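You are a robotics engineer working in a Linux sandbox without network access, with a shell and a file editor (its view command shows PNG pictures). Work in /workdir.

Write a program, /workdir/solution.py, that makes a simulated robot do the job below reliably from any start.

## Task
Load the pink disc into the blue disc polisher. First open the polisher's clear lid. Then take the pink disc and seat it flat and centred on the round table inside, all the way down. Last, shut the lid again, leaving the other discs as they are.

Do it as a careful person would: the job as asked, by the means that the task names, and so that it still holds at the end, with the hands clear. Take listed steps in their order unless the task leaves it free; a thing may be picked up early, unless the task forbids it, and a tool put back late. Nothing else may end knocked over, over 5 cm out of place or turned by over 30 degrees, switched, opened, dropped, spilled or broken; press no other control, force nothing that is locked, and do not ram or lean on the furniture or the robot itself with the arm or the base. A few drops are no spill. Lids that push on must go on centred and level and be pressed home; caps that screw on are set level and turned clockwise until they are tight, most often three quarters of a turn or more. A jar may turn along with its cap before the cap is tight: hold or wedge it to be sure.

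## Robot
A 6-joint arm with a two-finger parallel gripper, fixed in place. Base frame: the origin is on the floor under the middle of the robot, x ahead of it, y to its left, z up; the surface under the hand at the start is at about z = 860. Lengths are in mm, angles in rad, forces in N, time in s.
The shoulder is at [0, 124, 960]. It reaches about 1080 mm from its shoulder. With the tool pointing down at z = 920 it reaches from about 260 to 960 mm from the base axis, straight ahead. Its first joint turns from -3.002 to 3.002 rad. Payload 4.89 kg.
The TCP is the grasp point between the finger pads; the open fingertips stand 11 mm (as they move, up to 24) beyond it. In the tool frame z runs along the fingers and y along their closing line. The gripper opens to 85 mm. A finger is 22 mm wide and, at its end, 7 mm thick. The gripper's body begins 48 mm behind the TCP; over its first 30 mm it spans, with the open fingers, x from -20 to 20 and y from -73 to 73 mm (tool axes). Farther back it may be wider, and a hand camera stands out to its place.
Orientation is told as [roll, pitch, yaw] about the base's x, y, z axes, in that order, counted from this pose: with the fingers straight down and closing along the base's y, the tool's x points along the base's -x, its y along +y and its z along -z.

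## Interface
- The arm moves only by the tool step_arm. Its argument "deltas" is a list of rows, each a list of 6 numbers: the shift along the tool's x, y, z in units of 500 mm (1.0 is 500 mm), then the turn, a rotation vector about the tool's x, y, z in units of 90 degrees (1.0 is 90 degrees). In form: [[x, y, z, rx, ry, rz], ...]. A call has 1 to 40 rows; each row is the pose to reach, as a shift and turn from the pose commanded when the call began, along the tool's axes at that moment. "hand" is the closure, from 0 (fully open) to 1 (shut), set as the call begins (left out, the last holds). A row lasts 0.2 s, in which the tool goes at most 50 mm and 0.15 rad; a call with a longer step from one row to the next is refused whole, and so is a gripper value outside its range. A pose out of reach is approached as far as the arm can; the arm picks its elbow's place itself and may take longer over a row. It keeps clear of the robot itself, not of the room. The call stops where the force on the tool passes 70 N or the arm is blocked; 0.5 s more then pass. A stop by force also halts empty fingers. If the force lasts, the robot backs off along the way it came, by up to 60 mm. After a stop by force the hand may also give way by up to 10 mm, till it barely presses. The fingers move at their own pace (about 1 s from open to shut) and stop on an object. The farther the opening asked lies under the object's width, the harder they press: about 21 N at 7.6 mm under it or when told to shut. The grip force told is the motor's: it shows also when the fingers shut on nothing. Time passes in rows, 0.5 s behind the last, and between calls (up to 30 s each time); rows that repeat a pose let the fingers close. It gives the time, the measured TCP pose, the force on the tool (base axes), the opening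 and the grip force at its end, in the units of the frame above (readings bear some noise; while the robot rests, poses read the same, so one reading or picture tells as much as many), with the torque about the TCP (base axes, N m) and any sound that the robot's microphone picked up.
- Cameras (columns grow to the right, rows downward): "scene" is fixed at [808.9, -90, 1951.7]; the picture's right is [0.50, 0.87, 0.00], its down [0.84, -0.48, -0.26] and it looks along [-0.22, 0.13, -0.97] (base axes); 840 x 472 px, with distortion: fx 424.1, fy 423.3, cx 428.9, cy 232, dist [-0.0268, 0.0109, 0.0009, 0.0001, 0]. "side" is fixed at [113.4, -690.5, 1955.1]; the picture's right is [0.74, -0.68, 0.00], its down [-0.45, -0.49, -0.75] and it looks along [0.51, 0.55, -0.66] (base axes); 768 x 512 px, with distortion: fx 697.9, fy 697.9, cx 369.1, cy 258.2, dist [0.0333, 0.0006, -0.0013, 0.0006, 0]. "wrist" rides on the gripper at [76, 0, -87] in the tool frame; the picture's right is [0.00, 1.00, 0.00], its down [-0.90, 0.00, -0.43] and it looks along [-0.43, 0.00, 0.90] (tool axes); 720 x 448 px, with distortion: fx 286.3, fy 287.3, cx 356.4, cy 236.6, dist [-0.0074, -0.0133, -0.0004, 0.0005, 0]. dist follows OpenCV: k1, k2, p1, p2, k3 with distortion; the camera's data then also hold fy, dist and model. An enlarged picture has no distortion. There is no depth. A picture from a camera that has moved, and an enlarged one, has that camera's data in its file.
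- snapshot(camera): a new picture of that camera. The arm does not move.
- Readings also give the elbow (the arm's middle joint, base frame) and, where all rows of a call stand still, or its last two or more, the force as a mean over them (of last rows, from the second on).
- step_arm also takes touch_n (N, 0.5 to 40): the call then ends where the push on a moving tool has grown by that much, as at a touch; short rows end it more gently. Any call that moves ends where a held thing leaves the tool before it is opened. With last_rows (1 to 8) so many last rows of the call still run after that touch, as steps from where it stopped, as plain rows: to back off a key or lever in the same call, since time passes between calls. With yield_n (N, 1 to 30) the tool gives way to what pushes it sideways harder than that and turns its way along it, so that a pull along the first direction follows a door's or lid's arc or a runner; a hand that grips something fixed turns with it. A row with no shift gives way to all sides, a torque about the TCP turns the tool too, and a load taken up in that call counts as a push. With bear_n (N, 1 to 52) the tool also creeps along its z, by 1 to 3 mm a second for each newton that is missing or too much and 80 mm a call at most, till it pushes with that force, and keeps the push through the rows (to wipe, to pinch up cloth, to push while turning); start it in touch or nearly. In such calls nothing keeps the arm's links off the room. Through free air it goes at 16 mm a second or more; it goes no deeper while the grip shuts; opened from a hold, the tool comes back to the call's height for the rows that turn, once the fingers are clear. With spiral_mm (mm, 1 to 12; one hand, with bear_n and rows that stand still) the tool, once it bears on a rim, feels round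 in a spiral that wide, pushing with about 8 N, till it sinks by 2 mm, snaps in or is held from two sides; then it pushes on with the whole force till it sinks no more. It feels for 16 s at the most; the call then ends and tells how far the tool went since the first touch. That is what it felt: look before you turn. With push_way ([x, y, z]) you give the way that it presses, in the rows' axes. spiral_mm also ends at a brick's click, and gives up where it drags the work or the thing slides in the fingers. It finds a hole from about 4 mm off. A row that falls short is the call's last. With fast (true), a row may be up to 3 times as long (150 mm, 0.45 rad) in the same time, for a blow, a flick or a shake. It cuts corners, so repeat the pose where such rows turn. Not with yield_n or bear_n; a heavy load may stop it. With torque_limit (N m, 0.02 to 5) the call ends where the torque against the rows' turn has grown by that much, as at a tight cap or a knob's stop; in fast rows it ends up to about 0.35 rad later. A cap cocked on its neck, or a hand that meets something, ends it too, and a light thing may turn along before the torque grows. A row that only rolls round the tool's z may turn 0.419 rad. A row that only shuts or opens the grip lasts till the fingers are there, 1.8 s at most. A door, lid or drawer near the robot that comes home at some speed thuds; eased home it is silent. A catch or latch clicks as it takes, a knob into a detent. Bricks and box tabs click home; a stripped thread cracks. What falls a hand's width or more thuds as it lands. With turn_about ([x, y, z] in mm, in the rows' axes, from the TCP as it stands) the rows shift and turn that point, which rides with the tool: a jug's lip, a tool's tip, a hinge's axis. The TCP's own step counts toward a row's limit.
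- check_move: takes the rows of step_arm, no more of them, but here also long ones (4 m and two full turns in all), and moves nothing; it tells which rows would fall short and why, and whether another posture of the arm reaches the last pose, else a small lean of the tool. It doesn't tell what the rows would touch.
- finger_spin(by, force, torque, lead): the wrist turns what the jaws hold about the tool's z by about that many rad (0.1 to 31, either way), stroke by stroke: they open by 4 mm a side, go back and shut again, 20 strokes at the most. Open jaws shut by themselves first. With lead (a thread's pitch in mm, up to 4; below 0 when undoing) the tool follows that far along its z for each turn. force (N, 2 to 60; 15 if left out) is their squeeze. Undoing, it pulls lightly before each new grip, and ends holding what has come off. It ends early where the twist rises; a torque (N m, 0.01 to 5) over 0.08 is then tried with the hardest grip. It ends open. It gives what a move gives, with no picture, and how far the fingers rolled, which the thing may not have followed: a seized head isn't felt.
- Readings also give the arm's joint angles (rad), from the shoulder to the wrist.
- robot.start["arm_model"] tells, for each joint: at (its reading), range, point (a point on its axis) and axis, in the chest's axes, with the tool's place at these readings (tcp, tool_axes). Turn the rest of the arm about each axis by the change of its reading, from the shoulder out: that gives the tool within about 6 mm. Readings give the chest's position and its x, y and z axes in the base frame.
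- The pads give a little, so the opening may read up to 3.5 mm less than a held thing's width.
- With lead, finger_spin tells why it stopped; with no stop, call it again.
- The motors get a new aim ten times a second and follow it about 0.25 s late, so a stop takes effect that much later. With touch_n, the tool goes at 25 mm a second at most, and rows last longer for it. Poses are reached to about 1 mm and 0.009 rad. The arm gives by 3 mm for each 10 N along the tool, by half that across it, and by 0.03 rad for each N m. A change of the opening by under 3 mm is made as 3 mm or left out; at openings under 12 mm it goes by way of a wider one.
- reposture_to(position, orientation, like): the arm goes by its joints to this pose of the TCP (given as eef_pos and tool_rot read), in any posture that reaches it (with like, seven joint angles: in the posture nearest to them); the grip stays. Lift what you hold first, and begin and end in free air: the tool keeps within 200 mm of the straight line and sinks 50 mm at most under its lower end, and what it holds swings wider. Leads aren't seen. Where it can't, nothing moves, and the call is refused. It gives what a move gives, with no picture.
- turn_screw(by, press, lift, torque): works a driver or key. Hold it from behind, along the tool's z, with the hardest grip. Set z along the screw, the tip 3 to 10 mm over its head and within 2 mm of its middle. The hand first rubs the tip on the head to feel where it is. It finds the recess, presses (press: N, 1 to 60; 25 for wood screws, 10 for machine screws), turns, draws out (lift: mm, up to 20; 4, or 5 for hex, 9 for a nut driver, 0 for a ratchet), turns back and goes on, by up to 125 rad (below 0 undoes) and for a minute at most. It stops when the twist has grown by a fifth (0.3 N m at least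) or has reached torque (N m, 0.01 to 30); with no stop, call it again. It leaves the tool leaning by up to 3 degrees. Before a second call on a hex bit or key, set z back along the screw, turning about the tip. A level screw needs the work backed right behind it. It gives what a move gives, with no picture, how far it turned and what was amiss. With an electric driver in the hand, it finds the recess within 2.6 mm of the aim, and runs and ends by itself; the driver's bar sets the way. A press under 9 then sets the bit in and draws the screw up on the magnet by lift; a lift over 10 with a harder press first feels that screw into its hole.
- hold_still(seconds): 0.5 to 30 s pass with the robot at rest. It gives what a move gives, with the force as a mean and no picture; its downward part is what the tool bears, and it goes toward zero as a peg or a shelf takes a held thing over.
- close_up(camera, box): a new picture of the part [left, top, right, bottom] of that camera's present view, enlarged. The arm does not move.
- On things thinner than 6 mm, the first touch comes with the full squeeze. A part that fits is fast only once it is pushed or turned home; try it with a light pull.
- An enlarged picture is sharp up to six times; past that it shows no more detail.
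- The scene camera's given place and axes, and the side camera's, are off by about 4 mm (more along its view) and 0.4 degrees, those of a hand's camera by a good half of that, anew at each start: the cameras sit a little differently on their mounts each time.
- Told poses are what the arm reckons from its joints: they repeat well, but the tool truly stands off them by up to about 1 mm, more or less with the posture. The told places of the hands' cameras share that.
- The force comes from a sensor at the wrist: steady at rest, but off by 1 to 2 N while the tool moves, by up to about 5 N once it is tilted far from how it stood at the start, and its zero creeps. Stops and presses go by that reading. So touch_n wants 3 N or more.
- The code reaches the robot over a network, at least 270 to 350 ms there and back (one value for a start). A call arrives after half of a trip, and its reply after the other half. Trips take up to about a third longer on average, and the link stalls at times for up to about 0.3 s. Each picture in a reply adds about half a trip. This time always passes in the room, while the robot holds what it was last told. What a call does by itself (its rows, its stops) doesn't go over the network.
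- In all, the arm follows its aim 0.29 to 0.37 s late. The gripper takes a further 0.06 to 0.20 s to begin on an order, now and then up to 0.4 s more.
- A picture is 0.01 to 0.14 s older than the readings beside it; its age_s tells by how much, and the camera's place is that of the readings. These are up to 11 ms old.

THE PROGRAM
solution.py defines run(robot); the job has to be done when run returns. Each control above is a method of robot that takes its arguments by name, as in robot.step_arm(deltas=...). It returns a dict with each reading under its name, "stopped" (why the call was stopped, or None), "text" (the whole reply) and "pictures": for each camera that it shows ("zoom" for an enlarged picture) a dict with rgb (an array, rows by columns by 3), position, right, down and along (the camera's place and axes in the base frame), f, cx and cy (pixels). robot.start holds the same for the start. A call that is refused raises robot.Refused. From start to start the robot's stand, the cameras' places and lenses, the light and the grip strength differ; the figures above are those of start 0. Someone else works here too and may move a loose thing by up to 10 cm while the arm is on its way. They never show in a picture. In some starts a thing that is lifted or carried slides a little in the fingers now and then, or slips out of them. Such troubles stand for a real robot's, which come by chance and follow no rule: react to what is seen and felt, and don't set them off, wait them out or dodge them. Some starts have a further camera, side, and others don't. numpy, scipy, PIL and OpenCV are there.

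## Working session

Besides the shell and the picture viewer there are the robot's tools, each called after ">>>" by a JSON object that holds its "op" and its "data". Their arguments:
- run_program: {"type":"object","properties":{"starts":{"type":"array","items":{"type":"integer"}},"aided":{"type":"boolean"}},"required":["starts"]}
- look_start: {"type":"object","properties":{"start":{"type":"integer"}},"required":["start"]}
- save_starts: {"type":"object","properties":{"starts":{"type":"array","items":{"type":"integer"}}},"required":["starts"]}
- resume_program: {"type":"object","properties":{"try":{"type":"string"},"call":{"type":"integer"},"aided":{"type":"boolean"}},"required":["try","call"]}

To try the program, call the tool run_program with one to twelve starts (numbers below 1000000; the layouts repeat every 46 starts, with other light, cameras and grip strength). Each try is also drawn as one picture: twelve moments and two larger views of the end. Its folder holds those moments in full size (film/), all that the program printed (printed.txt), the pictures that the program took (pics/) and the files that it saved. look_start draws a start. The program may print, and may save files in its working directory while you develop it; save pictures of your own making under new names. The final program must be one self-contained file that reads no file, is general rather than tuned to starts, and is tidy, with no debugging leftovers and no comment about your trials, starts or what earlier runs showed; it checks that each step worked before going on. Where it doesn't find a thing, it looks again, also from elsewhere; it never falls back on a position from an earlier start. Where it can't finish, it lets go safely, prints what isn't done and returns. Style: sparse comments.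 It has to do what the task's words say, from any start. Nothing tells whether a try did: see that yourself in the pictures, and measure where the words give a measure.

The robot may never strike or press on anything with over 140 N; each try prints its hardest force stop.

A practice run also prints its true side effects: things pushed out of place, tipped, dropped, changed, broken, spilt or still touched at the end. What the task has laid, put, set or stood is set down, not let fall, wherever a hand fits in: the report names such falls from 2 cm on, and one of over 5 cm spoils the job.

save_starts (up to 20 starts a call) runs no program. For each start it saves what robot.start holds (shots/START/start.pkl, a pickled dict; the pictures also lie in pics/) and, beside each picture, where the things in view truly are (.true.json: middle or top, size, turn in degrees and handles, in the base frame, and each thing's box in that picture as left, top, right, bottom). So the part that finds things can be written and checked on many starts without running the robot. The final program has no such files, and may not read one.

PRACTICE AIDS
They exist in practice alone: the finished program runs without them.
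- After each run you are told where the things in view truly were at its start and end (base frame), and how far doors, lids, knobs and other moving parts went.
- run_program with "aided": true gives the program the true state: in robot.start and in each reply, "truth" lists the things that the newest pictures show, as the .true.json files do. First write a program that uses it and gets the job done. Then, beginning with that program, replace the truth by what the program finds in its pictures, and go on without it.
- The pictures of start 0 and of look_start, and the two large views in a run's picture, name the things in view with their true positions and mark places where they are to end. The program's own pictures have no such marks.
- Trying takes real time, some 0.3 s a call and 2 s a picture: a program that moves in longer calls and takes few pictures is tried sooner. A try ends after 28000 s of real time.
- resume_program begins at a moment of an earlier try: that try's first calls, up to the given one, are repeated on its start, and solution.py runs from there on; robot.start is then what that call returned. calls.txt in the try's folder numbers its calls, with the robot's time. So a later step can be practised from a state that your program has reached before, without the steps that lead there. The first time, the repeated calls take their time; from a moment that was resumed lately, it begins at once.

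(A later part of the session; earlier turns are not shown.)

>>> {"op": "run_program", "data": {"starts": [81242,81243,81244,81245,81246,81247,81248,81249,81250,81251,81252,81253]}}

```text
start 81242: the program ran to its end; ended at 148 s after 65 calls; force stops 0; side effects: none; picture: runs/066_start81242/film.png
truly, at the start (base frame, mm): disc polisher lid middle [782.0, 189.0, 940.0], turned to -0.0 degrees (shut 0.0, open 100.0); disc middle [868.0, -122.0, 926.0], turned -45.0 degrees; disc polisher well top [785.0, 191.0, 917.0], turned -45.0 degrees
truly, at the end (base frame, mm): disc polisher lid middle [782.0, 189.0, 940.0], turned to -0.0 degrees (shut 0.0, open 100.0); disc middle [783.0, 191.0, 918.0], turned -180.0 degrees; disc polisher well top [785.0, 191.0, 917.0], turned -45.0 degrees; disc polisher repair key middle [673.0, 150.0, 939.0], slid to -0.0 (shut 0.0, open 3.0); disc polisher clean key middle [744.0, 79.0, 939.0], slid to -0.0 (shut 0.0, open 3.0); disc copier verify key middle [542.0, 287.0, 1037.0], slid to -0.0 (shut 0.0, open 3.0); disc polisher middle [771.0, 177.0, 897.0], turned -45.0 degrees; disc polisher table middle [785.0, 191.0, 914.0], turned to -0.1 degrees (shut 0.0, open 360.0); disc copier copy key middle [485.0, 344.0, 1037.0], slid to -0.0 (shut 0.0, open 3.0); disc copier upper tray middle [552.0, 354.0, 968.0], slid to 0.0 (shut 0.0, open 150.0); disc middle [836.0, -154.0, 926.0], turned -45.0 degrees; disc middle [804.0, -186.0, 926.0], turned -45.0 degrees; disc copier middle [601.0, 403.0, 980.0], turned -45.0 degrees; disc copier lower tray middle [552.0, 354.0, 898.0], slid to 0.0 (shut 0.0, open 150.0); disc middle [900.0, -90.0, 926.0], turned -45.0 degrees; disc middle [931.0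, -58.0, 926.0], turned -45.0 degrees
truly, parts that move: disc polisher lid turns from 0 (shut) to 100 (open) degrees: -0 at the start, -0 to 97.4 on the way, -0 at the end; disc polisher repair key slides from 0 (shut) to 3 (open) mm: -0 at the start, -0 to -0 on the way, -0 at the end; disc copier verify key slides from 0 (shut) to 3 (open) mm: -0 at the start, -0 to -0 on the way, -0 at the end; disc polisher clean key slides from 0 (shut) to 3 (open) mm: -0 at the start, -0 to -0 on the way, -0 at the end; disc copier upper tray slides from 0 (shut) to 150 (open) mm: 0 at the start, 0 to 0 on the way, 0 at the end; disc copier copy key slides from 0 (shut) to 3 (open) mm: -0 at the start, -0 to -0 on the way, -0 at the end; disc copier lower tray slides from 0 (shut) to 150 (open) mm: 0 at the start, 0 to 0 on the way, 0 at the end; disc polisher table turns from 0 (shut) to 360 (open) degrees: -0 at the start, -0.2 to -0 on the way, -0.1 at the end

start 81243: the program ran to its end; ended at 142 s after 65 calls; force stops 0; side effects: none; picture: runs/066_start81243/film.png
truly, at the start (base frame, mm): disc polisher lid middle [782.0, 118.0, 940.0], turned to -0.0 degrees (shut 0.0, open 100.0); disc middle [868.0, -193.0, 926.0], turned -45.0 degrees; disc polisher well top [785.0, 120.0, 917.0], turned -45.0 degrees; disc copier verify key middle [542.0, 216.0, 1037.0], slid to -0.0 (shut 0.0, open 3.0)
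truly, at the end (base frame, mm): disc polisher lid middle [782.0, 118.0, 940.0], turned to -0.0 degrees (shut 0.0, open 100.0); disc middle [785.0, 119.0, 918.0], turned -180.0 degrees; disc polisher well top [785.0, 120.0, 917.0], turned -45.0 degrees; disc polisher repair key middle [673.0, 79.0, 939.0], slid to -0.0 (shut 0.0, open 3.0); disc polisher clean key middle [744.0, 9.0, 939.0], slid to -0.0 (shut 0.0, open 3.0); disc copier verify key middle [542.0, 216.0, 1037.0], slid to -0.0 (shut 0.0, open 3.0); disc polisher middle [771.0, 106.0, 897.0], turned -45.0 degrees; disc polisher table middle [785.0, 120.0, 914.0], turned to -0.4 degrees (shut 0.0, open 360.0); disc copier copy key middle [485.0, 273.0, 1037.0], slid to -0.0 (shut 0.0, open 3.0); disc copier upper tray middle [552.0, 283.0, 968.0], slid to 0.0 (shut 0.0, open 150.0); disc middle [836.0, -225.0, 926.0], turned -45.0 degrees; disc middle [804.0, -256.0, 926.0], turned -45.0 degrees; disc copier middle [601.0, 332.0, 980.0], turned -45.0 degrees; disc middle [900.0, -161.0, 926.0], turned -45.0 degrees; disc copier lower tray middle [552.0, 283.0, 898.0], slid to 0.0 (shut 0.0, open 150.0); disc middle [931.0, -129.0, 926.0], turned -45.0 degrees
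truly, parts that move: disc polisher lid turns from 0 (shut) to 100 (open) degrees: -0 at the start, -0 to 97.4 on the way, -0 at the end; disc copier verify key slides from 0 (shut) to 3 (open) mm: -0 at the start, -0 to -0 on the way, -0 at the end; disc polisher repair key slides from 0 (shut) to 3 (open) mm: -0 at the start, -0 to -0 on the way, -0 at the end; disc polisher clean key slides from 0 (shut) to 3 (open) mm: -0 at the start, -0 to -0 on the way, -0 at the end; disc copier upper tray slides from 0 (shut) to 150 (open) mm: 0 at the start, 0 to 0 on the way, 0 at the end; disc copier copy key slides from 0 (shut) to 3 (open) mm: -0 at the start, -0 to -0 on the way, -0 at the end; disc copier lower tray slides from 0 (shut) to 150 (open) mm: 0 at the start, 0 to 0 on the way, 0 at the end; disc polisher table turns from 0 (shut) to 360 (open) degrees: -0 at the start, -0.5 to -0 on the way, -0.4 at the end

start 81244: the program ran to its end; ended at 164 s after 75 calls; force stops 0; side effects: none; picture: runs/066_start81244/film.png
truly, at the start (base frame, mm): disc polisher lid middle [712.0, 118.0, 940.0], turned to -0.0 degrees (shut 0.0, open 100.0); disc middle [797.0, -193.0, 926.0], turned -45.0 degrees; disc polisher well top [714.0, 120.0, 917.0], turned -45.0 degrees; disc copier copy key middle [414.0, 273.0, 1037.0], slid to -0.0 (shut 0.0, open 3.0); disc copier verify key middle [471.0, 216.0, 1037.0], slid to -0.0 (shut 0.0, open 3.0); disc copier upper tray middle [481.0, 283.0, 968.0], slid to 0.0 (shut 0.0, open 150.0); disc copier middle [530.0, 332.0, 980.0], turned -45.0 degrees; slide scanner scan key middle [235.0, 450.0, 974.0], slid to -0.0 (shut 0.0, open 3.0); disc copier lower tray middle [481.0, 283.0,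 898.0], slid to 0.0 (shut 0.0, open 150.0); slide scanner middle [276.0, 460.0, 915.0], turned -45.0 degrees; slide scanner film switch middle [239.0, 383.0, 894.0], turned to -0.0 degrees (shut 0.0, open 40.0)
truly, at the end (base frame, mm): disc polisher lid middle [712.0, 118.0, 940.0], turned to -0.0 degrees (shut 0.0, open 100.0); disc middle [715.0, 120.0, 918.0], turned -180.0 degrees; disc polisher well top [714.0, 120.0, 917.0], turned -45.0 degrees; disc polisher repair key middle [603.0, 79.0, 939.0], slid to -0.0 (shut 0.0, open 3.0); disc polisher clean key middle [673.0, 9.0, 939.0], slid to -0.0 (shut 0.0, open 3.0); disc copier verify key middle [471.0, 216.0, 1037.0], slid to -0.0 (shut 0.0, open 3.0); disc polisher middle [700.0, 106.0, 897.0], turned -45.0 degrees; disc polisher table middle [714.0, 120.0, 914.0], turned to -0.8 degrees (shut 0.0, open 360.0); disc copier copy key middle [414.0, 273.0, 1037.0], slid to -0.0 (shut 0.0, open 3.0); disc copier upper tray middle [481.0, 283.0, 968.0], slid to 0.0 (shut 0.0, open 150.0); disc middle [765.0, -225.0, 926.0], turned -45.0 degrees; disc middle [734.0, -256.0, 926.0], turned -45.0 degrees; disc copier middle [530.0, 332.0, 980.0], turned -45.0 degrees; disc copier lower tray middle [481.0, 283.0, 898.0], slid to 0.0 (shut 0.0, open 150.0); disc middle [829.0, -161.0, 926.0], turned -45.0 degrees; disc middle [861.0, -129.0, 926.0], turned -45.0 degrees
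truly, parts that move: disc polisher lid turns from 0 (shut) to 100 (open) degrees: -0 at the start, -0 to 97.2 on the way, -0 at the end; disc copier copy key slides from 0 (shut) to 3 (open) mm: -0 at the start, -0 to -0 on the way, -0 at the end; disc copier verify key slides from 0 (shut) to 3 (open) mm: -0 at the start, -0 to -0 on the way, -0 at the end; disc copier upper tray slides from 0 (shut) to 150 (open) mm: 0 at the start, 0 to 0 on the way, 0 at the end; slide scanner scan key slides from 0 (shut) to 3 (open) mm: -0 at the start, -0 to -0 on the way, -0 at the end; disc copier lower tray slides from 0 (shut) to 150 (open) mm: 0 at the start, 0 to 0 on the way, 0 at the end; slide scanner film switch turns from 0 (shut) to 40 (open) degrees: -0 at the start, -0 to -0 on the way, -0 at the end; disc polisher clean key slides from 0 (shut) to 3 (open) mm: -0 at the start, -0 to -0 on the way, -0 at the end

start 81245: the program ran to its end; ended at 145 s after 65 calls; force stops 0; side effects: none; picture: runs/066_start81245/film.png
truly, at the start (base frame, mm): disc polisher lid middle [747.0, 153.0, 940.0], turned to -0.0 degrees (shut 0.0, open 100.0); disc middle [832.0, -157.0, 926.0], turned -45.0 degrees; disc polisher well top [750.0, 156.0, 917.0], turned -45.0 degrees; disc copier copy key middle [450.0, 308.0, 1037.0], slid to -0.0 (shut 0.0, open 3.0); disc copier verify key middle [506.0, 252.0, 1037.0], slid to -0.0 (shut 0.0, open 3.0); disc copier upper tray middle [516.0, 318.0, 968.0], slid to 0.0 (shut 0.0, open 150.0); disc copier middle [566.0, 368.0, 980.0], turned -45.0 degrees; slide scanner scan key middle [271.0, 486.0, 974.0], slid to -0.0 (shut 0.0, open 3.0)
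truly, at the end (base frame, mm): disc polisher lid middle [747.0, 153.0, 940.0], turned to -0.0 degrees (shut 0.0, open 100.0); disc middle [748.0, 155.0, 918.0], turned -180.0 degrees; disc polisher well top [749.0, 156.0, 917.0], turned -45.0 degrees; disc polisher repair key middle [638.0, 115.0, 939.0], slid to -0.0 (shut 0.0, open 3.0); disc polisher clean key middle [709.0, 44.0, 939.0], slid to -0.0 (shut 0.0, open 3.0); disc copier verify key middle [506.0, 252.0, 1037.0], slid to -0.0 (shut 0.0, open 3.0); disc polisher middle [735.0, 142.0, 897.0], turned -45.0 degrees; disc polisher table middle [749.0, 156.0, 914.0], turned to 0.6 degrees (shut 0.0, open 360.0); disc copier copy key middle [450.0, 308.0, 1037.0], slid to -0.0 (shut 0.0, open 3.0); disc copier upper tray middle [516.0, 318.0, 968.0], slid to 0.0 (shut 0.0, open 150.0); disc middle [801.0, -189.0, 926.0], turned -45.0 degrees; disc middle [769.0, -221.0, 926.0], turned -45.0 degrees; disc copier middle [566.0, 368.0, 980.0], turned -45.0 degrees; disc copier lower tray middle [516.0, 318.0, 898.0], slid to 0.0 (shut 0.0, open 150.0); disc middle [864.0, -126.0, 926.0], turned -45.0 degrees; disc middle [896.0, -94.0, 926.0], turned -45.0 degrees
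truly, parts that move: disc polisher lid turns from 0 (shut) to 100 (open) degrees: -0 at the start, -0 to 96.6 on the way, -0 at the end; disc copier copy key slides from 0 (shut) to 3 (open) mm: -0 at the start, -0 to -0 on the way, -0 at the end; disc copier verify key slides from 0 (shut) to 3 (open) mm: -0 at the start, -0 to -0 on the way, -0 at the end; disc copier upper tray slides from 0 (shut) to 150 (open) mm: 0 at the start, 0 to 0 on the way, 0 at the end; slide scanner scan key slides from 0 (shut) to 3 (open) mm: -0 at the start, -0 to -0 on the way, -0 at the end; disc polisher repair key slides from 0 (shut) to 3 (open) mm: -0 at the start, -0 to -0 on the way, -0 at the end; disc polisher clean key slides from 0 (shut) to 3 (open) mm: -0 at the start, -0 to -0 on the way, -0 at the end; disc copier lower tray slides from 0 (shut) to 150 (open) mm: 0 at the start, 0 to 0 on the way, 0 at the end

start 81246: the program ran to its end; ended at 143 s after 65 calls; force stops 0; side effects: none; picture: runs/066_start81246/film.png
truly, at the start (base frame, mm): disc polisher lid middle [747.0, 83.0, 940.0], turned to -0.0 degrees (shut 0.0, open 100.0); disc middle [832.0, -228.0, 926.0], turned -45.0 degrees; disc polisher well top [750.0, 85.0, 917.0], turned -45.0 degrees
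truly, at the end (base frame, mm): disc polisher lid middle [747.0, 82.0, 940.0], turned to -0.0 degrees (shut 0.0, open 100.0); disc middle [750.0, 85.0, 918.0], turned -180.0 degrees; disc polisher well top [750.0, 85.0, 917.0], turned -45.0 degrees; disc polisher repair key middle [638.0, 44.0, 939.0], slid to -0.0 (shut 0.0, open 3.0); disc polisher clean key middle [709.0, -27.0, 939.0], slid to -0.0 (shut 0.0, open 3.0); disc polisher middle [736.0, 71.0, 897.0], turned -45.0 degrees; disc polisher table middle [750.0, 85.0, 914.0], turned to -0.4 degrees (shut 0.0, open 360.0); disc copier upper tray middle [516.0, 248.0, 968.0], slid to 0.0 (shut 0.0, open 150.0); disc middle [801.0, -260.0, 926.0], turned -45.0 degrees; disc middle [769.0, -292.0, 926.0], turned -45.0 degrees; disc copier middle [566.0, 297.0, 980.0], turned -45.0 degrees; disc copier lower tray middle [516.0, 248.0, 898.0], slid to 0.0 (shut 0.0, open 150.0); disc middle [864.0, -196.0, 926.0], turned -45.0 degrees; disc middle [896.0, -164.0, 926.0], turned -45.0 degrees; disc stand middle [834.0, -226.0, 880.0], turned -45.0 degrees
truly, parts that move: disc polisher lid turns from 0 (shut) to 100 (open) degrees: -0 at the start, -0 to 97.4 on the way, -0 at the end; disc polisher repair key slides from 0 (shut) to 3 (open) mm: -0 at the start, -0 to -0 on the way, -0 at the end; disc polisher clean key slides from 0 (shut) to 3 (open) mm: -0 at the start, -0 to -0 on the way, -0 at the end; disc copier verify key slides from 0 (shut) to 3 (open) mm: -0 at the start, -0 to -0 on the way, -0 at the end; disc copier upper tray slides from 0 (shut) to 150 (open) mm: 0 at the start, 0 to 0 on the way, 0 at the end; disc copier copy key slides from 0 (shut) to 3 (open) mm: -0 at the start, -0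 to -0 on the way, -0 at the end; disc copier lower tray slides from 0 (shut) to 150 (open) mm: 0 at the start, 0 to 0 on the way, 0 at the end; disc polisher table turns from 0 (shut) to 360 (open) degrees: -0 at the start, -0.5 to -0 on the way, -0.4 at the end

start 81247: the program ran to its end; ended at 168 s after 79 calls; force stops 0; side effects: none; picture: runs/066_start81247/film.png
truly, at the start (base frame, mm): disc polisher lid middle [782.0, 189.0, 940.0], turned to -0.0 degrees (shut 0.0, open 100.0); disc middle [868.0, -122.0, 926.0], turned -45.0 degrees; disc polisher well top [785.0, 191.0, 917.0], turned -45.0 degrees; disc copier copy key middle [485.0, 344.0, 1037.0], slid to -0.0 (shut 0.0, open 3.0); disc copier verify key middle [542.0, 287.0, 1037.0], slid to -0.0 (shut 0.0, open 3.0); slide scanner scan key middle [306.0, 521.0, 974.0], slid to -0.0 (shut 0.0, open 3.0); slide scanner film switch middle [309.0, 454.0, 894.0], turned to -0.0 degrees (shut 0.0, open 40.0); disc copier upper tray middle [552.0, 354.0, 968.0], slid to 0.0 (shut 0.0, open 150.0); slide scanner middle [346.0, 530.0, 915.0], turned -45.0 degrees; photo slide middle [188.0, 443.0, 891.0], turned -45.0 degrees; photo slide middle [211.0, 465.0, 891.0], turned -45.0 degrees; photo slide middle [165.0, 420.0, 891.0], turned -45.0 degrees; photo slide middle [143.0, 397.0, 891.0], turned -45.0 degrees; reel recorder take-up reel middle [186.0, 714.0, 1130.0], turned to 0.0 degrees (shut 0.0, open 360.0); disc copier middle [601.0, 403.0, 980.0], turned -45.0 degrees; slide holder middle [177.0, 431.0, 870.0], turned -45.0 degrees
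truly, at the end (base frame, mm): disc polisher lid middle [782.0, 189.0, 940.0], turned to -0.0 degrees (shut 0.0, open 100.0); disc middle [785.0, 191.0, 918.0], turned -180.0 degrees; disc polisher well top [785.0, 191.0, 917.0], turned -45.0 degrees; disc polisher repair key middle [673.0, 150.0, 939.0], slid to -0.0 (shut 0.0, open 3.0); disc polisher clean key middle [744.0, 79.0, 939.0], slid to -0.0 (shut 0.0, open 3.0); disc copier verify key middle [542.0, 287.0, 1037.0], slid to -0.0 (shut 0.0, open 3.0); disc polisher middle [771.0, 177.0, 897.0], turned -45.0 degrees; disc polisher table middle [785.0, 191.0, 914.0], turned to -0.2 degrees (shut 0.0, open 360.0); disc copier copy key middle [485.0, 344.0, 1037.0], slid to -0.0 (shut 0.0, open 3.0); disc copier upper tray middle [552.0, 354.0, 968.0], slid to 0.0 (shut 0.0, open 150.0); disc middle [836.0, -154.0, 926.0], turned -45.0 degrees; disc middle [804.0, -186.0, 926.0], turned -45.0 degrees; disc copier middle [601.0, 403.0, 980.0], turned -45.0 degrees; disc copier lower tray middle [552.0, 354.0, 898.0], slid to 0.0 (shut 0.0, open 150.0); disc middle [900.0, -90.0, 926.0], turned -45.0 degrees; disc middle [931.0, -58.0, 926.0], turned -45.0 degrees
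truly, parts that move: disc polisher lid turns from 0 (shut) to 100 (open) degrees: -0 at the start, -0 to 97.2 on the way, -0 at the end; disc copier copy key slides from 0 (shut) to 3 (open) mm: -0 at the start, -0 to -0 on the way, -0 at the end; disc copier verify key slides from 0 (shut) to 3 (open) mm: -0 at the start, -0 to -0 on the way, -0 at the end; slide scanner scan key slides from 0 (shut) to 3 (open) mm: -0 at the start, -0 to -0 on the way, -0 at the end; slide scanner film switch turns from 0 (shut) to 40 (open) degrees: -0 at the start, -0 to -0 on the way, -0 at the end; disc copier upper tray slides from 0 (shut) to 150 (open) mm: 0 at the start, 0 to 0 on the way, 0 at the end; reel recorder take-up reel turns from 0 (shut) to 360 (open) degrees: 0 at the start, 0 to 0 on the way, 0 at the end; disc polisher repair key slides from 0 (shut) to 3 (open) mm: -0 at the start, -0 to -0 on the way, -0 at the end

start 81248: the program ran to its end; ended at 169 s after 75 calls; force stops 0; side effects: none; picture: runs/066_start81248/film.png
truly, at the start (base frame, mm): disc polisher lid middle [782.0, 118.0, 940.0], turned to -0.0 degrees (shut 0.0, open 100.0); disc middle [868.0, -193.0, 926.0], turned -45.0 degrees; disc polisher well top [785.0, 120.0, 917.0], turned -45.0 degrees; disc copier copy key middle [485.0, 273.0, 1037.0], slid to -0.0 (shut 0.0, open 3.0); disc copier verify key middle [542.0, 216.0, 1037.0], slid to -0.0 (shut 0.0, open 3.0); disc copier upper tray middle [552.0, 283.0, 968.0], slid to 0.0 (shut 0.0, open 150.0); disc copier middle [601.0, 332.0, 980.0], turned -45.0 degrees; disc copier lower tray middle [552.0, 283.0, 898.0], slid to 0.0 (shut 0.0, open 150.0); disc polisher repair key middle [673.0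, 79.0, 939.0], slid to -0.0 (shut 0.0, open 3.0); slide scanner scan key middle [306.0, 450.0, 974.0], slid to -0.0 (shut 0.0, open 3.0); slide scanner film switch middle [309.0, 383.0, 894.0], turned to -0.0 degrees (shut 0.0, open 40.0); slide scanner middle [346.0, 460.0, 915.0], turned -45.0 degrees
truly, at the end (base frame, mm): disc polisher lid middle [782.0, 118.0, 940.0], turned to -0.0 degrees (shut 0.0, open 100.0); disc middle [784.0, 120.0, 918.0], turned -180.0 degrees; disc polisher well top [785.0, 121.0, 917.0], turned -45.0 degrees; disc polisher repair key middle [673.0, 79.0, 939.0], slid to -0.0 (shut 0.0, open 3.0); disc polisher clean key middle [744.0, 9.0, 939.0], slid to -0.0 (shut 0.0, open 3.0); disc copier verify key middle [542.0, 216.0, 1037.0], slid to -0.0 (shut 0.0, open 3.0); disc polisher middle [771.0, 106.0, 897.0], turned -45.0 degrees; disc polisher table middle [785.0, 121.0, 914.0], turned to -0.2 degrees (shut 0.0, open 360.0); disc copier copy key middle [485.0, 273.0, 1037.0], slid to -0.0 (shut 0.0, open 3.0); disc copier upper tray middle [552.0, 283.0, 968.0], slid to 0.0 (shut 0.0, open 150.0); disc middle [836.0, -225.0, 926.0], turned -45.0 degrees; disc middle [804.0, -256.0, 926.0], turned -45.0 degrees; disc copier middle [601.0, 332.0, 980.0], turned -45.0 degrees; disc copier lower tray middle [552.0, 283.0, 898.0], slid to 0.0 (shut 0.0, open 150.0); disc middle [900.0, -161.0, 926.0], turned -45.0 degrees; disc middle [931.0, -129.0, 926.0], turned -45.0 degrees
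truly, parts that move: disc polisher lid turns from 0 (shut) to 100 (open) degrees: -0 at the start, -0 to 96.8 on the way, -0 at the end; disc copier copy key slides from 0 (shut) to 3 (open) mm: -0 at the start, -0 to -0 on the way, -0 at the end; disc copier verify key slides from 0 (shut) to 3 (open) mm: -0 at the start, -0 to -0 on the way, -0 at the end; disc copier upper tray slides from 0 (shut) to 150 (open) mm: 0 at the start, 0 to 0 on the way, 0 at the end; disc copier lower tray slides from 0 (shut) to 150 (open) mm: 0 at the start, 0 to 0 on the way, 0 at the end; disc polisher repair key slides from 0 (shut) to 3 (open) mm: -0 at the start, -0 to -0 on the way, -0 at the end; slide scanner scan key slides from 0 (shut) to 3 (open) mm: -0 at the start, -0 to -0 on the way, -0 at the end; slide scanner film switch turns from 0 (shut) to 40 (open) degrees: -0 at the start, -0 to -0 on the way, -0 at the end

start 81249: the program ran to its end; ended at 142 s after 65 calls; force stops 0; side effects: none; picture: runs/066_start81249/film.png
truly, at the start (base frame, mm): disc polisher lid middle [712.0, 118.0, 940.0], turned to -0.0 degrees (shut 0.0, open 100.0); disc middle [797.0, -193.0, 926.0], turned -45.0 degrees; disc polisher well top [714.0, 120.0, 917.0], turned -45.0 degrees; disc copier verify key middle [471.0, 217.0, 1037.0], slid to -0.0 (shut 0.0, open 3.0); disc polisher repair key middle [603.0, 79.0, 939.0], slid to -0.0 (shut 0.0, open 3.0); disc copier copy key middle [414.0, 273.0, 1037.0], slid to -0.0 (shut 0.0, open 3.0); disc polisher clean key middle [673.0, 9.0, 939.0], slid to -0.0 (shut 0.0, open 3.0); disc copier upper tray middle [481.0, 283.0, 968.0], slid to 0.0 (shut 0.0, open 150.0); disc copier middle [530.0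, 333.0, 980.0], turned -45.0 degrees; disc polisher middle [700.0, 106.0, 897.0], turned -45.0 degrees; disc copier lower tray middle [481.0, 283.0, 898.0], slid to 0.0 (shut 0.0, open 150.0)
truly, at the end (base frame, mm): disc polisher lid middle [712.0, 118.0, 940.0], turned to -0.0 degrees (shut 0.0, open 100.0); disc middle [715.0, 121.0, 918.0], turned 180.0 degrees; disc polisher well top [714.0, 121.0, 917.0], turned -45.0 degrees; disc polisher repair key middle [603.0, 79.0, 939.0], slid to -0.0 (shut 0.0, open 3.0); disc polisher clean key middle [673.0, 9.0, 939.0], slid to -0.0 (shut 0.0, open 3.0); disc copier verify key middle [471.0, 217.0, 1037.0], slid to -0.0 (shut 0.0, open 3.0); disc polisher middle [700.0, 106.0, 897.0], turned -45.0 degrees; disc polisher table middle [714.0, 121.0, 914.0], turned to -4.7 degrees (shut 0.0, open 360.0); disc copier copy key middle [414.0, 273.0, 1037.0], slid to -0.0 (shut 0.0, open 3.0); disc copier upper tray middle [481.0, 283.0, 968.0], slid to 0.0 (shut 0.0, open 150.0); disc middle [765.0, -224.0, 926.0], turned -45.0 degrees; disc middle [734.0, -256.0, 926.0], turned -45.0 degrees; disc copier middle [530.0, 333.0, 980.0], turned -45.0 degrees; disc copier lower tray middle [481.0, 283.0, 898.0], slid to 0.0 (shut 0.0, open 150.0); disc middle [829.0, -161.0, 926.0], turned -45.0 degrees; disc middle [861.0, -129.0, 926.0], turned -45.0 degrees
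truly, parts that move: disc polisher lid turns from 0 (shut) to 100 (open) degrees: -0 at the start, -0 to 97.3 on the way, -0 at the end; disc copier verify key slides from 0 (shut) to 3 (open) mm: -0 at the start, -0 to -0 on the way, -0 at the end; disc polisher repair key slides from 0 (shut) to 3 (open) mm: -0 at the start, -0 to -0 on the way, -0 at the end; disc copier copy key slides from 0 (shut) to 3 (open) mm: -0 at the start, -0 to -0 on the way, -0 at the end; disc polisher clean key slides from 0 (shut) to 3 (open) mm: -0 at the start, -0 to -0 on the way, -0 at the end; disc copier upper tray slides from 0 (shut) to 150 (open) mm: 0 at the start, 0 to 0 on the way, 0 at the end; disc copier lower tray slides from 0 (shut) to 150 (open) mm: 0 at the start, 0 to 0 on the way, 0 at the end; disc polisher table turns from 0 (shut) to 360 (open) degrees: -0 at the start, -4.7 to -0 on the way, -4.7 at the end

start 81250: the program ran to its end; ended at 167 s after 79 calls; force stops 0; side effects: none; picture: runs/066_start81250/film.png
truly, at the start (base frame, mm): disc polisher lid middle [747.0, 153.0, 940.0], turned to -0.0 degrees (shut 0.0, open 100.0); disc middle [832.0, -158.0, 926.0], turned -45.0 degrees; disc polisher well top [750.0, 156.0, 917.0], turned -45.0 degrees; disc copier verify key middle [506.0, 252.0, 1037.0], slid to -0.0 (shut 0.0, open 3.0); disc polisher repair key middle [638.0, 115.0, 939.0], slid to -0.0 (shut 0.0, open 3.0); disc polisher clean key middle [709.0, 44.0, 939.0], slid to -0.0 (shut 0.0, open 3.0); disc copier copy key middle [450.0, 308.0, 1037.0], slid to -0.0 (shut 0.0, open 3.0); disc polisher middle [735.0, 141.0, 897.0], turned -45.0 degrees; disc copier upper tray middle [516.0, 318.0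, 968.0], slid to 0.0 (shut 0.0, open 150.0); disc copier middle [566.0, 368.0, 980.0], turned -45.0 degrees
truly, at the end (base frame, mm): disc polisher lid middle [747.0, 153.0, 940.0], turned to -0.0 degrees (shut 0.0, open 100.0); disc middle [749.0, 156.0, 918.0], turned 99.0 degrees; disc polisher well top [750.0, 156.0, 917.0], turned -45.0 degrees; disc polisher repair key middle [638.0, 115.0, 939.0], slid to -0.0 (shut 0.0, open 3.0); disc polisher clean key middle [709.0, 44.0, 939.0], slid to -0.0 (shut 0.0, open 3.0); disc copier verify key middle [506.0, 252.0, 1037.0], slid to -0.0 (shut 0.0, open 3.0); disc polisher middle [735.0, 141.0, 897.0], turned -45.0 degrees; disc polisher table middle [750.0, 156.0, 914.0], turned to 0.1 degrees (shut 0.0, open 360.0); disc copier copy key middle [450.0, 308.0, 1037.0], slid to -0.0 (shut 0.0, open 3.0); disc copier upper tray middle [516.0, 318.0, 968.0], slid to 0.0 (shut 0.0, open 150.0); disc middle [801.0, -189.0, 926.0], turned -45.0 degrees; disc middle [769.0, -221.0, 926.0], turned -45.0 degrees; disc copier middle [566.0, 368.0, 980.0], turned -45.0 degrees; disc middle [864.0, -126.0, 926.0], turned -45.0 degrees; disc copier lower tray middle [516.0, 318.0, 898.0], slid to 0.0 (shut 0.0, open 150.0); disc middle [896.0, -94.0, 926.0], turned -45.0 degrees
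truly, parts that move: disc polisher lid turns from 0 (shut) to 100 (open) degrees: -0 at the start, -0 to 97.5 on the way, -0 at the end; disc copier verify key slides from 0 (shut) to 3 (open) mm: -0 at the start, -0 to -0 on the way, -0 at the end; disc polisher repair key slides from 0 (shut) to 3 (open) mm: -0 at the start, -0 to -0 on the way, -0 at the end; disc polisher clean key slides from 0 (shut) to 3 (open) mm: -0 at the start, -0 to -0 on the way, -0 at the end; disc copier copy key slides from 0 (shut) to 3 (open) mm: -0 at the start, -0 to -0 on the way, -0 at the end; disc copier upper tray slides from 0 (shut) to 150 (open) mm: 0 at the start, 0 to 0 on the way, 0 at the end; disc copier lower tray slides from 0 (shut) to 150 (open) mm: 0 at the start, 0 to 0 on the way, 0 at the end; disc polisher table turns from 0 (shut) to 360 (open) degrees: 0 at the start, 0 to 0.2 on the way, 0.1 at the end

start 81251: the program ran to its end; ended at 139 s after 65 calls; force stops 0; side effects: none; picture: runs/066_start81251/film.png
truly, at the start (base frame, mm): disc polisher lid middle [747.0, 83.0, 940.0], turned to -0.0 degrees (shut 0.0, open 100.0); disc middle [832.0, -228.0, 926.0], turned -45.0 degrees; disc polisher well top [750.0, 85.0, 917.0], turned -45.0 degrees; disc copier copy key middle [450.0, 238.0, 1037.0], slid to -0.0 (shut 0.0, open 3.0); disc copier verify key middle [506.0, 181.0, 1037.0], slid to -0.0 (shut 0.0, open 3.0); disc copier upper tray middle [516.0, 248.0, 968.0], slid to 0.0 (shut 0.0, open 150.0); disc copier middle [566.0, 297.0, 980.0], turned -45.0 degrees
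truly, at the end (base frame, mm): disc polisher lid middle [747.0, 83.0, 940.0], turned to -0.0 degrees (shut 0.0, open 100.0); disc middle [748.0, 85.0, 918.0], turned 180.0 degrees; disc polisher well top [749.0, 85.0, 917.0], turned -45.0 degrees; disc polisher repair key middle [638.0, 44.0, 939.0], slid to -0.0 (shut 0.0, open 3.0); disc polisher clean key middle [709.0, -27.0, 939.0], slid to -0.0 (shut 0.0, open 3.0); disc copier verify key middle [506.0, 181.0, 1037.0], slid to -0.0 (shut 0.0, open 3.0); disc polisher middle [735.0, 71.0, 897.0], turned -45.0 degrees; disc polisher table middle [749.0, 85.0, 914.0], turned to 0.0 degrees (shut 0.0, open 360.0); disc copier copy key middle [450.0, 238.0, 1037.0], slid to -0.0 (shut 0.0, open 3.0); disc copier upper tray middle [516.0, 248.0, 968.0], slid to 0.0 (shut 0.0, open 150.0); disc middle [801.0, -260.0, 926.0], turned -45.0 degrees; disc middle [769.0, -292.0, 926.0], turned -45.0 degrees; disc copier middle [566.0, 297.0, 980.0], turned -45.0 degrees; disc copier lower tray middle [516.0, 248.0, 898.0], slid to 0.0 (shut 0.0, open 150.0); disc middle [864.0, -196.0, 926.0], turned -45.0 degrees; disc middle [896.0, -164.0, 926.0], turned -45.0 degrees
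truly, parts that move: disc polisher lid turns from 0 (shut) to 100 (open) degrees: -0 at the start, -0 to 97 on the way, -0 at the end; disc copier copy key slides from 0 (shut) to 3 (open) mm: -0 at the start, -0 to -0 on the way, -0 at the end; disc copier verify key slides from 0 (shut) to 3 (open) mm: -0 at the start, -0 to -0 on the way, -0 at the end; disc copier upper tray slides from 0 (shut) to 150 (open) mm: 0 at the start, 0 to 0 on the way, 0 at the end; disc polisher repair key slides from 0 (shut) to 3 (open) mm: -0 at the start, -0 to -0 on the way, -0 at the end; disc polisher clean key slides from 0 (shut) to 3 (open) mm: -0 at the start, -0 to -0 on the way, -0 at the end; disc copier lower tray slides from 0 (shut) to 150 (open) mm: 0 at the start, 0 to 0 on the way, 0 at the end; disc polisher table turns from 0 (shut) to 360 (open) degrees: 0 at the start, 0 to 0 on the way, 0 at the end

start 81252: the program ran to its end; ended at 163 s after 75 calls; force stops 0; side effects: none; picture: runs/066_start81252/film.png
truly, at the start (base frame, mm): disc polisher lid middle [782.0, 189.0, 940.0], turned to -0.0 degrees (shut 0.0, open 100.0); disc middle [868.0, -122.0, 926.0], turned -45.0 degrees; disc polisher well top [785.0, 191.0, 917.0], turned -45.0 degrees; disc copier verify key middle [542.0, 287.0, 1037.0], slid to -0.0 (shut 0.0, open 3.0); disc copier copy key middle [485.0, 344.0, 1037.0], slid to -0.0 (shut 0.0, open 3.0); disc polisher repair key middle [673.0, 150.0, 939.0], slid to -0.0 (shut 0.0, open 3.0); disc polisher clean key middle [744.0, 79.0, 939.0], slid to -0.0 (shut 0.0, open 3.0); disc copier upper tray middle [552.0, 354.0, 968.0], slid to 0.0 (shut 0.0, open 150.0)
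truly, at the end (base frame, mm): disc polisher lid middle [782.0, 189.0, 940.0], turned to -0.0 degrees (shut 0.0, open 100.0); disc middle [785.0, 190.0, 918.0], turned 180.0 degrees; disc polisher well top [785.0, 191.0, 917.0], turned -45.0 degrees; disc polisher repair key middle [673.0, 150.0, 939.0], slid to -0.0 (shut 0.0, open 3.0); disc polisher clean key middle [744.0, 79.0, 939.0], slid to -0.0 (shut 0.0, open 3.0); disc copier verify key middle [542.0, 287.0, 1037.0], slid to -0.0 (shut 0.0, open 3.0); disc polisher middle [771.0, 177.0, 897.0], turned -45.0 degrees; disc polisher table middle [785.0, 191.0, 914.0], turned to -0.3 degrees (shut 0.0, open 360.0); disc copier copy key middle [485.0, 344.0, 1037.0], slid to -0.0 (shut 0.0, open 3.0); disc copier upper tray middle [552.0, 354.0, 968.0], slid to 0.0 (shut 0.0, open 150.0); disc middle [836.0, -154.0, 926.0], turned -45.0 degrees; disc middle [804.0, -186.0, 926.0], turned -45.0 degrees; disc copier middle [601.0, 403.0, 980.0], turned -45.0 degrees; disc copier lower tray middle [552.0, 354.0, 898.0], slid to 0.0 (shut 0.0, open 150.0); disc middle [900.0, -90.0, 926.0], turned -45.0 degrees; disc middle [931.0, -58.0, 926.0], turned -45.0 degrees
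truly, parts that move: disc polisher lid turns from 0 (shut) to 100 (open) degrees: -0 at the start, -0 to 97.6 on the way, -0 at the end; disc copier verify key slides from 0 (shut) to 3 (open) mm: -0 at the start, -0 to -0 on the way, -0 at the end; disc copier copy key slides from 0 (shut) to 3 (open) mm: -0 at the start, -0 to -0 on the way, -0 at the end; disc polisher repair key slides from 0 (shut) to 3 (open) mm: -0 at the start, -0 to -0 on the way, -0 at the end; disc polisher clean key slides from 0 (shut) to 3 (open) mm: -0 at the start, -0 to -0 on the way, -0 at the end; disc copier upper tray slides from 0 (shut) to 150 (open) mm: 0 at the start, 0 to 0 on the way, 0 at the end; disc copier lower tray slides from 0 (shut) to 150 (open) mm: 0 at the start, 0 to 0 on the way, 0 at the end; disc polisher table turns from 0 (shut) to 360 (open) degrees: -0 at the start, -0.4 to -0 on the way, -0.3 at the end

start 81253: the program ran to its end; ended at 142 s after 65 calls; force stops 0; side effects: none; picture: runs/066_start81253/film.png
truly, at the start (base frame, mm): disc polisher lid middle [782.0, 118.0, 940.0], turned to -0.0 degrees (shut 0.0, open 100.0); disc middle [868.0, -193.0, 926.0], turned -45.0 degrees; disc polisher well top [785.0, 120.0, 917.0], turned -45.0 degrees
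truly, at the end (base frame, mm): disc polisher lid middle [782.0, 118.0, 940.0], turned to -0.0 degrees (shut 0.0, open 100.0); disc middle [784.0, 121.0, 918.0], turned -180.0 degrees; disc polisher well top [785.0, 120.0, 917.0], turned -45.0 degrees; disc polisher repair key middle [673.0, 79.0, 939.0], slid to -0.0 (shut 0.0, open 3.0); disc polisher clean key middle [744.0, 8.0, 939.0], slid to -0.0 (shut 0.0, open 3.0); disc copier verify key middle [542.0, 216.0, 1037.0], slid to -0.0 (shut 0.0, open 3.0); disc polisher middle [771.0, 106.0, 897.0], turned -45.0 degrees; disc polisher table middle [785.0, 120.0, 914.0], turned to -0.3 degrees (shut 0.0, open 360.0); disc copier copy key middle [485.0, 273.0, 1037.0], slid to -0.0 (shut 0.0, open 3.0); disc copier upper tray middle [552.0, 283.0, 968.0], slid to 0.0 (shut 0.0, open 150.0); disc middle [836.0, -225.0, 926.0], turned -45.0 degrees; disc middle [804.0, -257.0, 926.0], turned -45.0 degrees; disc copier middle [601.0, 332.0, 980.0], turned -45.0 degrees; disc copier lower tray middle [552.0, 283.0, 898.0], slid to 0.0 (shut 0.0, open 150.0); disc middle [900.0, -161.0, 926.0], turned -45.0 degrees; disc middle [931.0, -129.0, 926.0], turned -45.0 degrees
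truly, parts that move: disc polisher lid turns from 0 (shut) to 100 (open) degrees: -0 at the start, -0 to 97.6 on the way, -0 at the end; disc polisher repair key slides from 0 (shut) to 3 (open) mm: -0 at the start, -0 to -0 on the way, -0 at the end; disc polisher clean key slides from 0 (shut) to 3 (open) mm: -0 at the start, -0 to -0 on the way, -0 at the end; disc copier verify key slides from 0 (shut) to 3 (open) mm: -0 at the start, -0 to -0 on the way, -0 at the end; disc copier upper tray slides from 0 (shut) to 150 (open) mm: 0 at the start, 0 to 0 on the way, 0 at the end; disc copier copy key slides from 0 (shut) to 3 (open) mm: -0 at the start, -0 to -0 on the way, -0 at the end; disc copier lower tray slides from 0 (shut) to 150 (open) mm: 0 at the start, 0 to 0 on the way, 0 at the end; disc polisher table turns from 0 (shut) to 360 (open) degrees: 0 at the start, -0.4 to 0 on the way, -0.3 at the end
```

```bash
cd /workdir/runs; for d in 066_*; do printf "%s " $d; awk '{c=$4; printf "%s",(c=="step_arm")?"m":(c=="snapshot")?"S":(c=="check_move")?"c":"Z"}' $d/calls.txt; echo " | $(cat $d/printed.txt)"; done; cd /workdir; cat dev/mont.py | head -30; ls runs/066_start81250/pics | grep png | tr '\n' ' '
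```

```text
066_start81242 cmmScmmSmmmmmmmmmmSmmmSmcmScmScmSmmmmmmSmmmmmmmmmmmSZmSmmmmmmmmmm | 
066_start81243 cmmScmmSmmmmmmmmmmSmmmSmcmScmScmSmmmmmmSmmmmmmmmmmmSZmSmmmmmmmmmm | 
066_start81244 cmScmSmmmmmmmmmmSmmmSmcmScmScmSmmmmmmSmmmmmmmmmmmSZmmmmmmmmmmSZmSmmmmmmmmmm | 
066_start81245 cmmScmmSmmmmmmmmmmSmmmSmcmScmScmSmmmmmmSmmmmmmmmmmmSZmSmmmmmmmmmm | 
066_start81246 cmmScmmSmmmmmmmmmmSmmmSmcmScmScmSmmmmmmSmmmmmmmmmmmSZmSmmmmmmmmmm | 
066_start81247 cmmScmmSmmmmmmmmmmSmmmSmcmScmScmSmmmmmmSmmmmmmmmmmmSZmmmmmmmmmmmmSZmSmmmmmmmmmm | 
066_start81248 cmmScmmSmmmmmmmmmmSmmmSmcmScmScmSmmmmmmSmmmmmmmmmmmSZmmmmmmmmSZmSmmmmmmmmmm | 
066_start81249 cmmScmmSmmmmmmmmmmSmmmSmcmScmScmSmmmmmmSmmmmmmmmmmmSZmSmmmmmmmmmm | 
066_start81250 cmScmSmmmmmmmmmmSmmmSmcmScmScmSmmmmmmmcmScmScmSmmmmmmSmmmmmmmmmmmSZmSmmmmmmmmmm | 
066_start81251 cmmScmmSmmmmmmmmmmSmmmSmcmScmScmSmmmmmmSmmmmmmmmmmmSZmSmmmmmmmmmm | 
066_start81252 cmmScmmSmmmmmmmmmmSmmmSmcmScmScmSmmmmmmSmmmmmmmmmmmSZmmmmmmmmSZmSmmmmmmmmmm | 
066_start81253 cmmScmmSmmmmmmmmmmSmmmSmcmScmScmSmmmmmmSmmmmmmmmmmmSZmSmmmmmmmmmm | 
import sys, cv2, numpy as np
out=sys.argv[1]; cols=int(sys.argv[2]); w=int(sys.argv[3])
ims=[]
for f in sys.argv[4:]:
    im=cv2.imread(f); im=cv2.resize(im,(w,int(im.shape[0]*w/im.shape[1])),interpolation=cv2.INTER_CUBIC if im.shape[1]<w else cv2.INTER_AREA)
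    cv2.putText(im,f.split('/')[-3][-10:]+'/'+f.split('/')[-1][:-4] if f.count('/')>1 else f,(4,16),0,0.5,(0,255,255),1); ims.append(im)
h=max(i.shape[0] for i in ims)
ims=[np.pad(i,((0,h-i.shape[0]),(0,0),(0,0))) for i in ims]
while len(ims)%cols: ims.append(np.zeros_like(ims[0]))
cv2.imwrite(out,np.vstack([np.hstack(ims[j:j+cols]) for j in range(0,len(ims),cols)]))
000_scene.png 000_side.png 000_wrist.png 003_wrist.png 007_wrist.png 022_wrist.png 027_wrist.png 032_wrist.png 036_wrist.png 040_wrist.png 053_wrist.png 057_wrist.png 061_wrist.png 070_wrist.png 087_wrist.png 088_zoom.png 090_wrist.png 
```

View /workdir/runs/066_start81250/film.png

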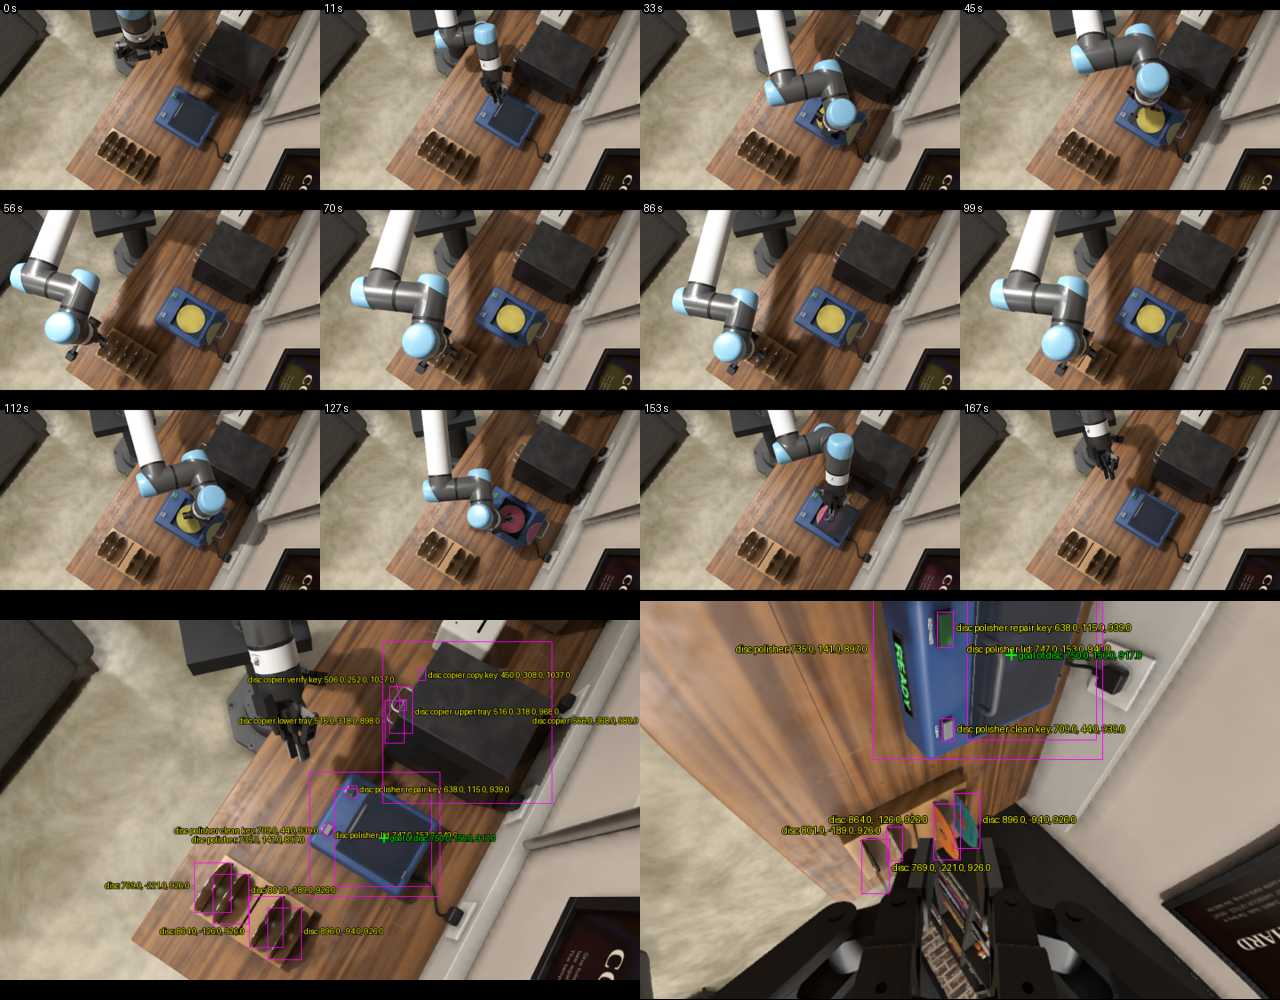

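```bash
cd /workdir; python dev/mont.py m1.png 2 520 runs/066_start81250/pics/036_wrist.png runs/066_start81250/pics/057_wrist.png; cmp solution.py dev/main_v8.py && cmp solution.py runs/066_start81250/solution.py && echo "final = tested"; grep -nE "open\(|truth|pickle|imwrite|TODO" solution.py; grep -n "^\s*#\|  # " solution.py | grep -v -- "----"
```

```text
final = tested
10:# The dark gripper's tint in lamplight, and the offset that makes sRGB values scale with the light.
16:# The polisher; places are (towards its back, up) from the middle of the table's top.
25:# A disc's foot and lean: in a slot, upright on the rack, or against either neighbour.
155:                # Moves are relative, so draw the reckoned aim towards the readings.
288:    # Leave out the dim glow that a coloured thing throws on its surroundings.
369:        # Where the disc is hidden it sticks out of its outline, which must cost little.
637:            # The fingers stand it upright in its slot.
698:        # The disc may have slid in the fingers: the touch tells how far it stands out.
```

View /workdir/m1.png

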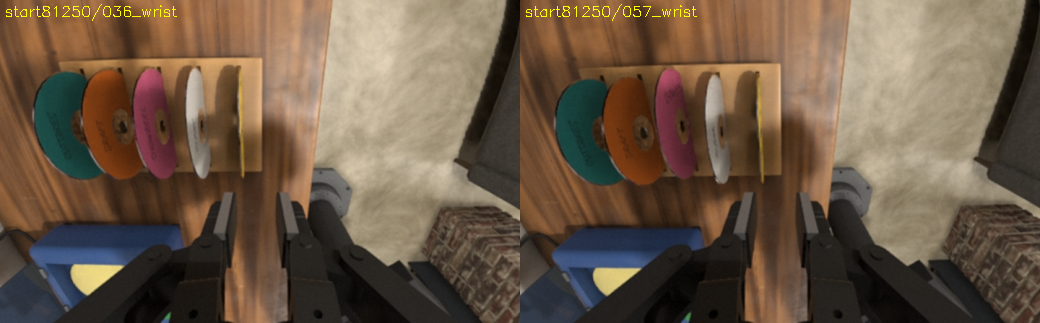

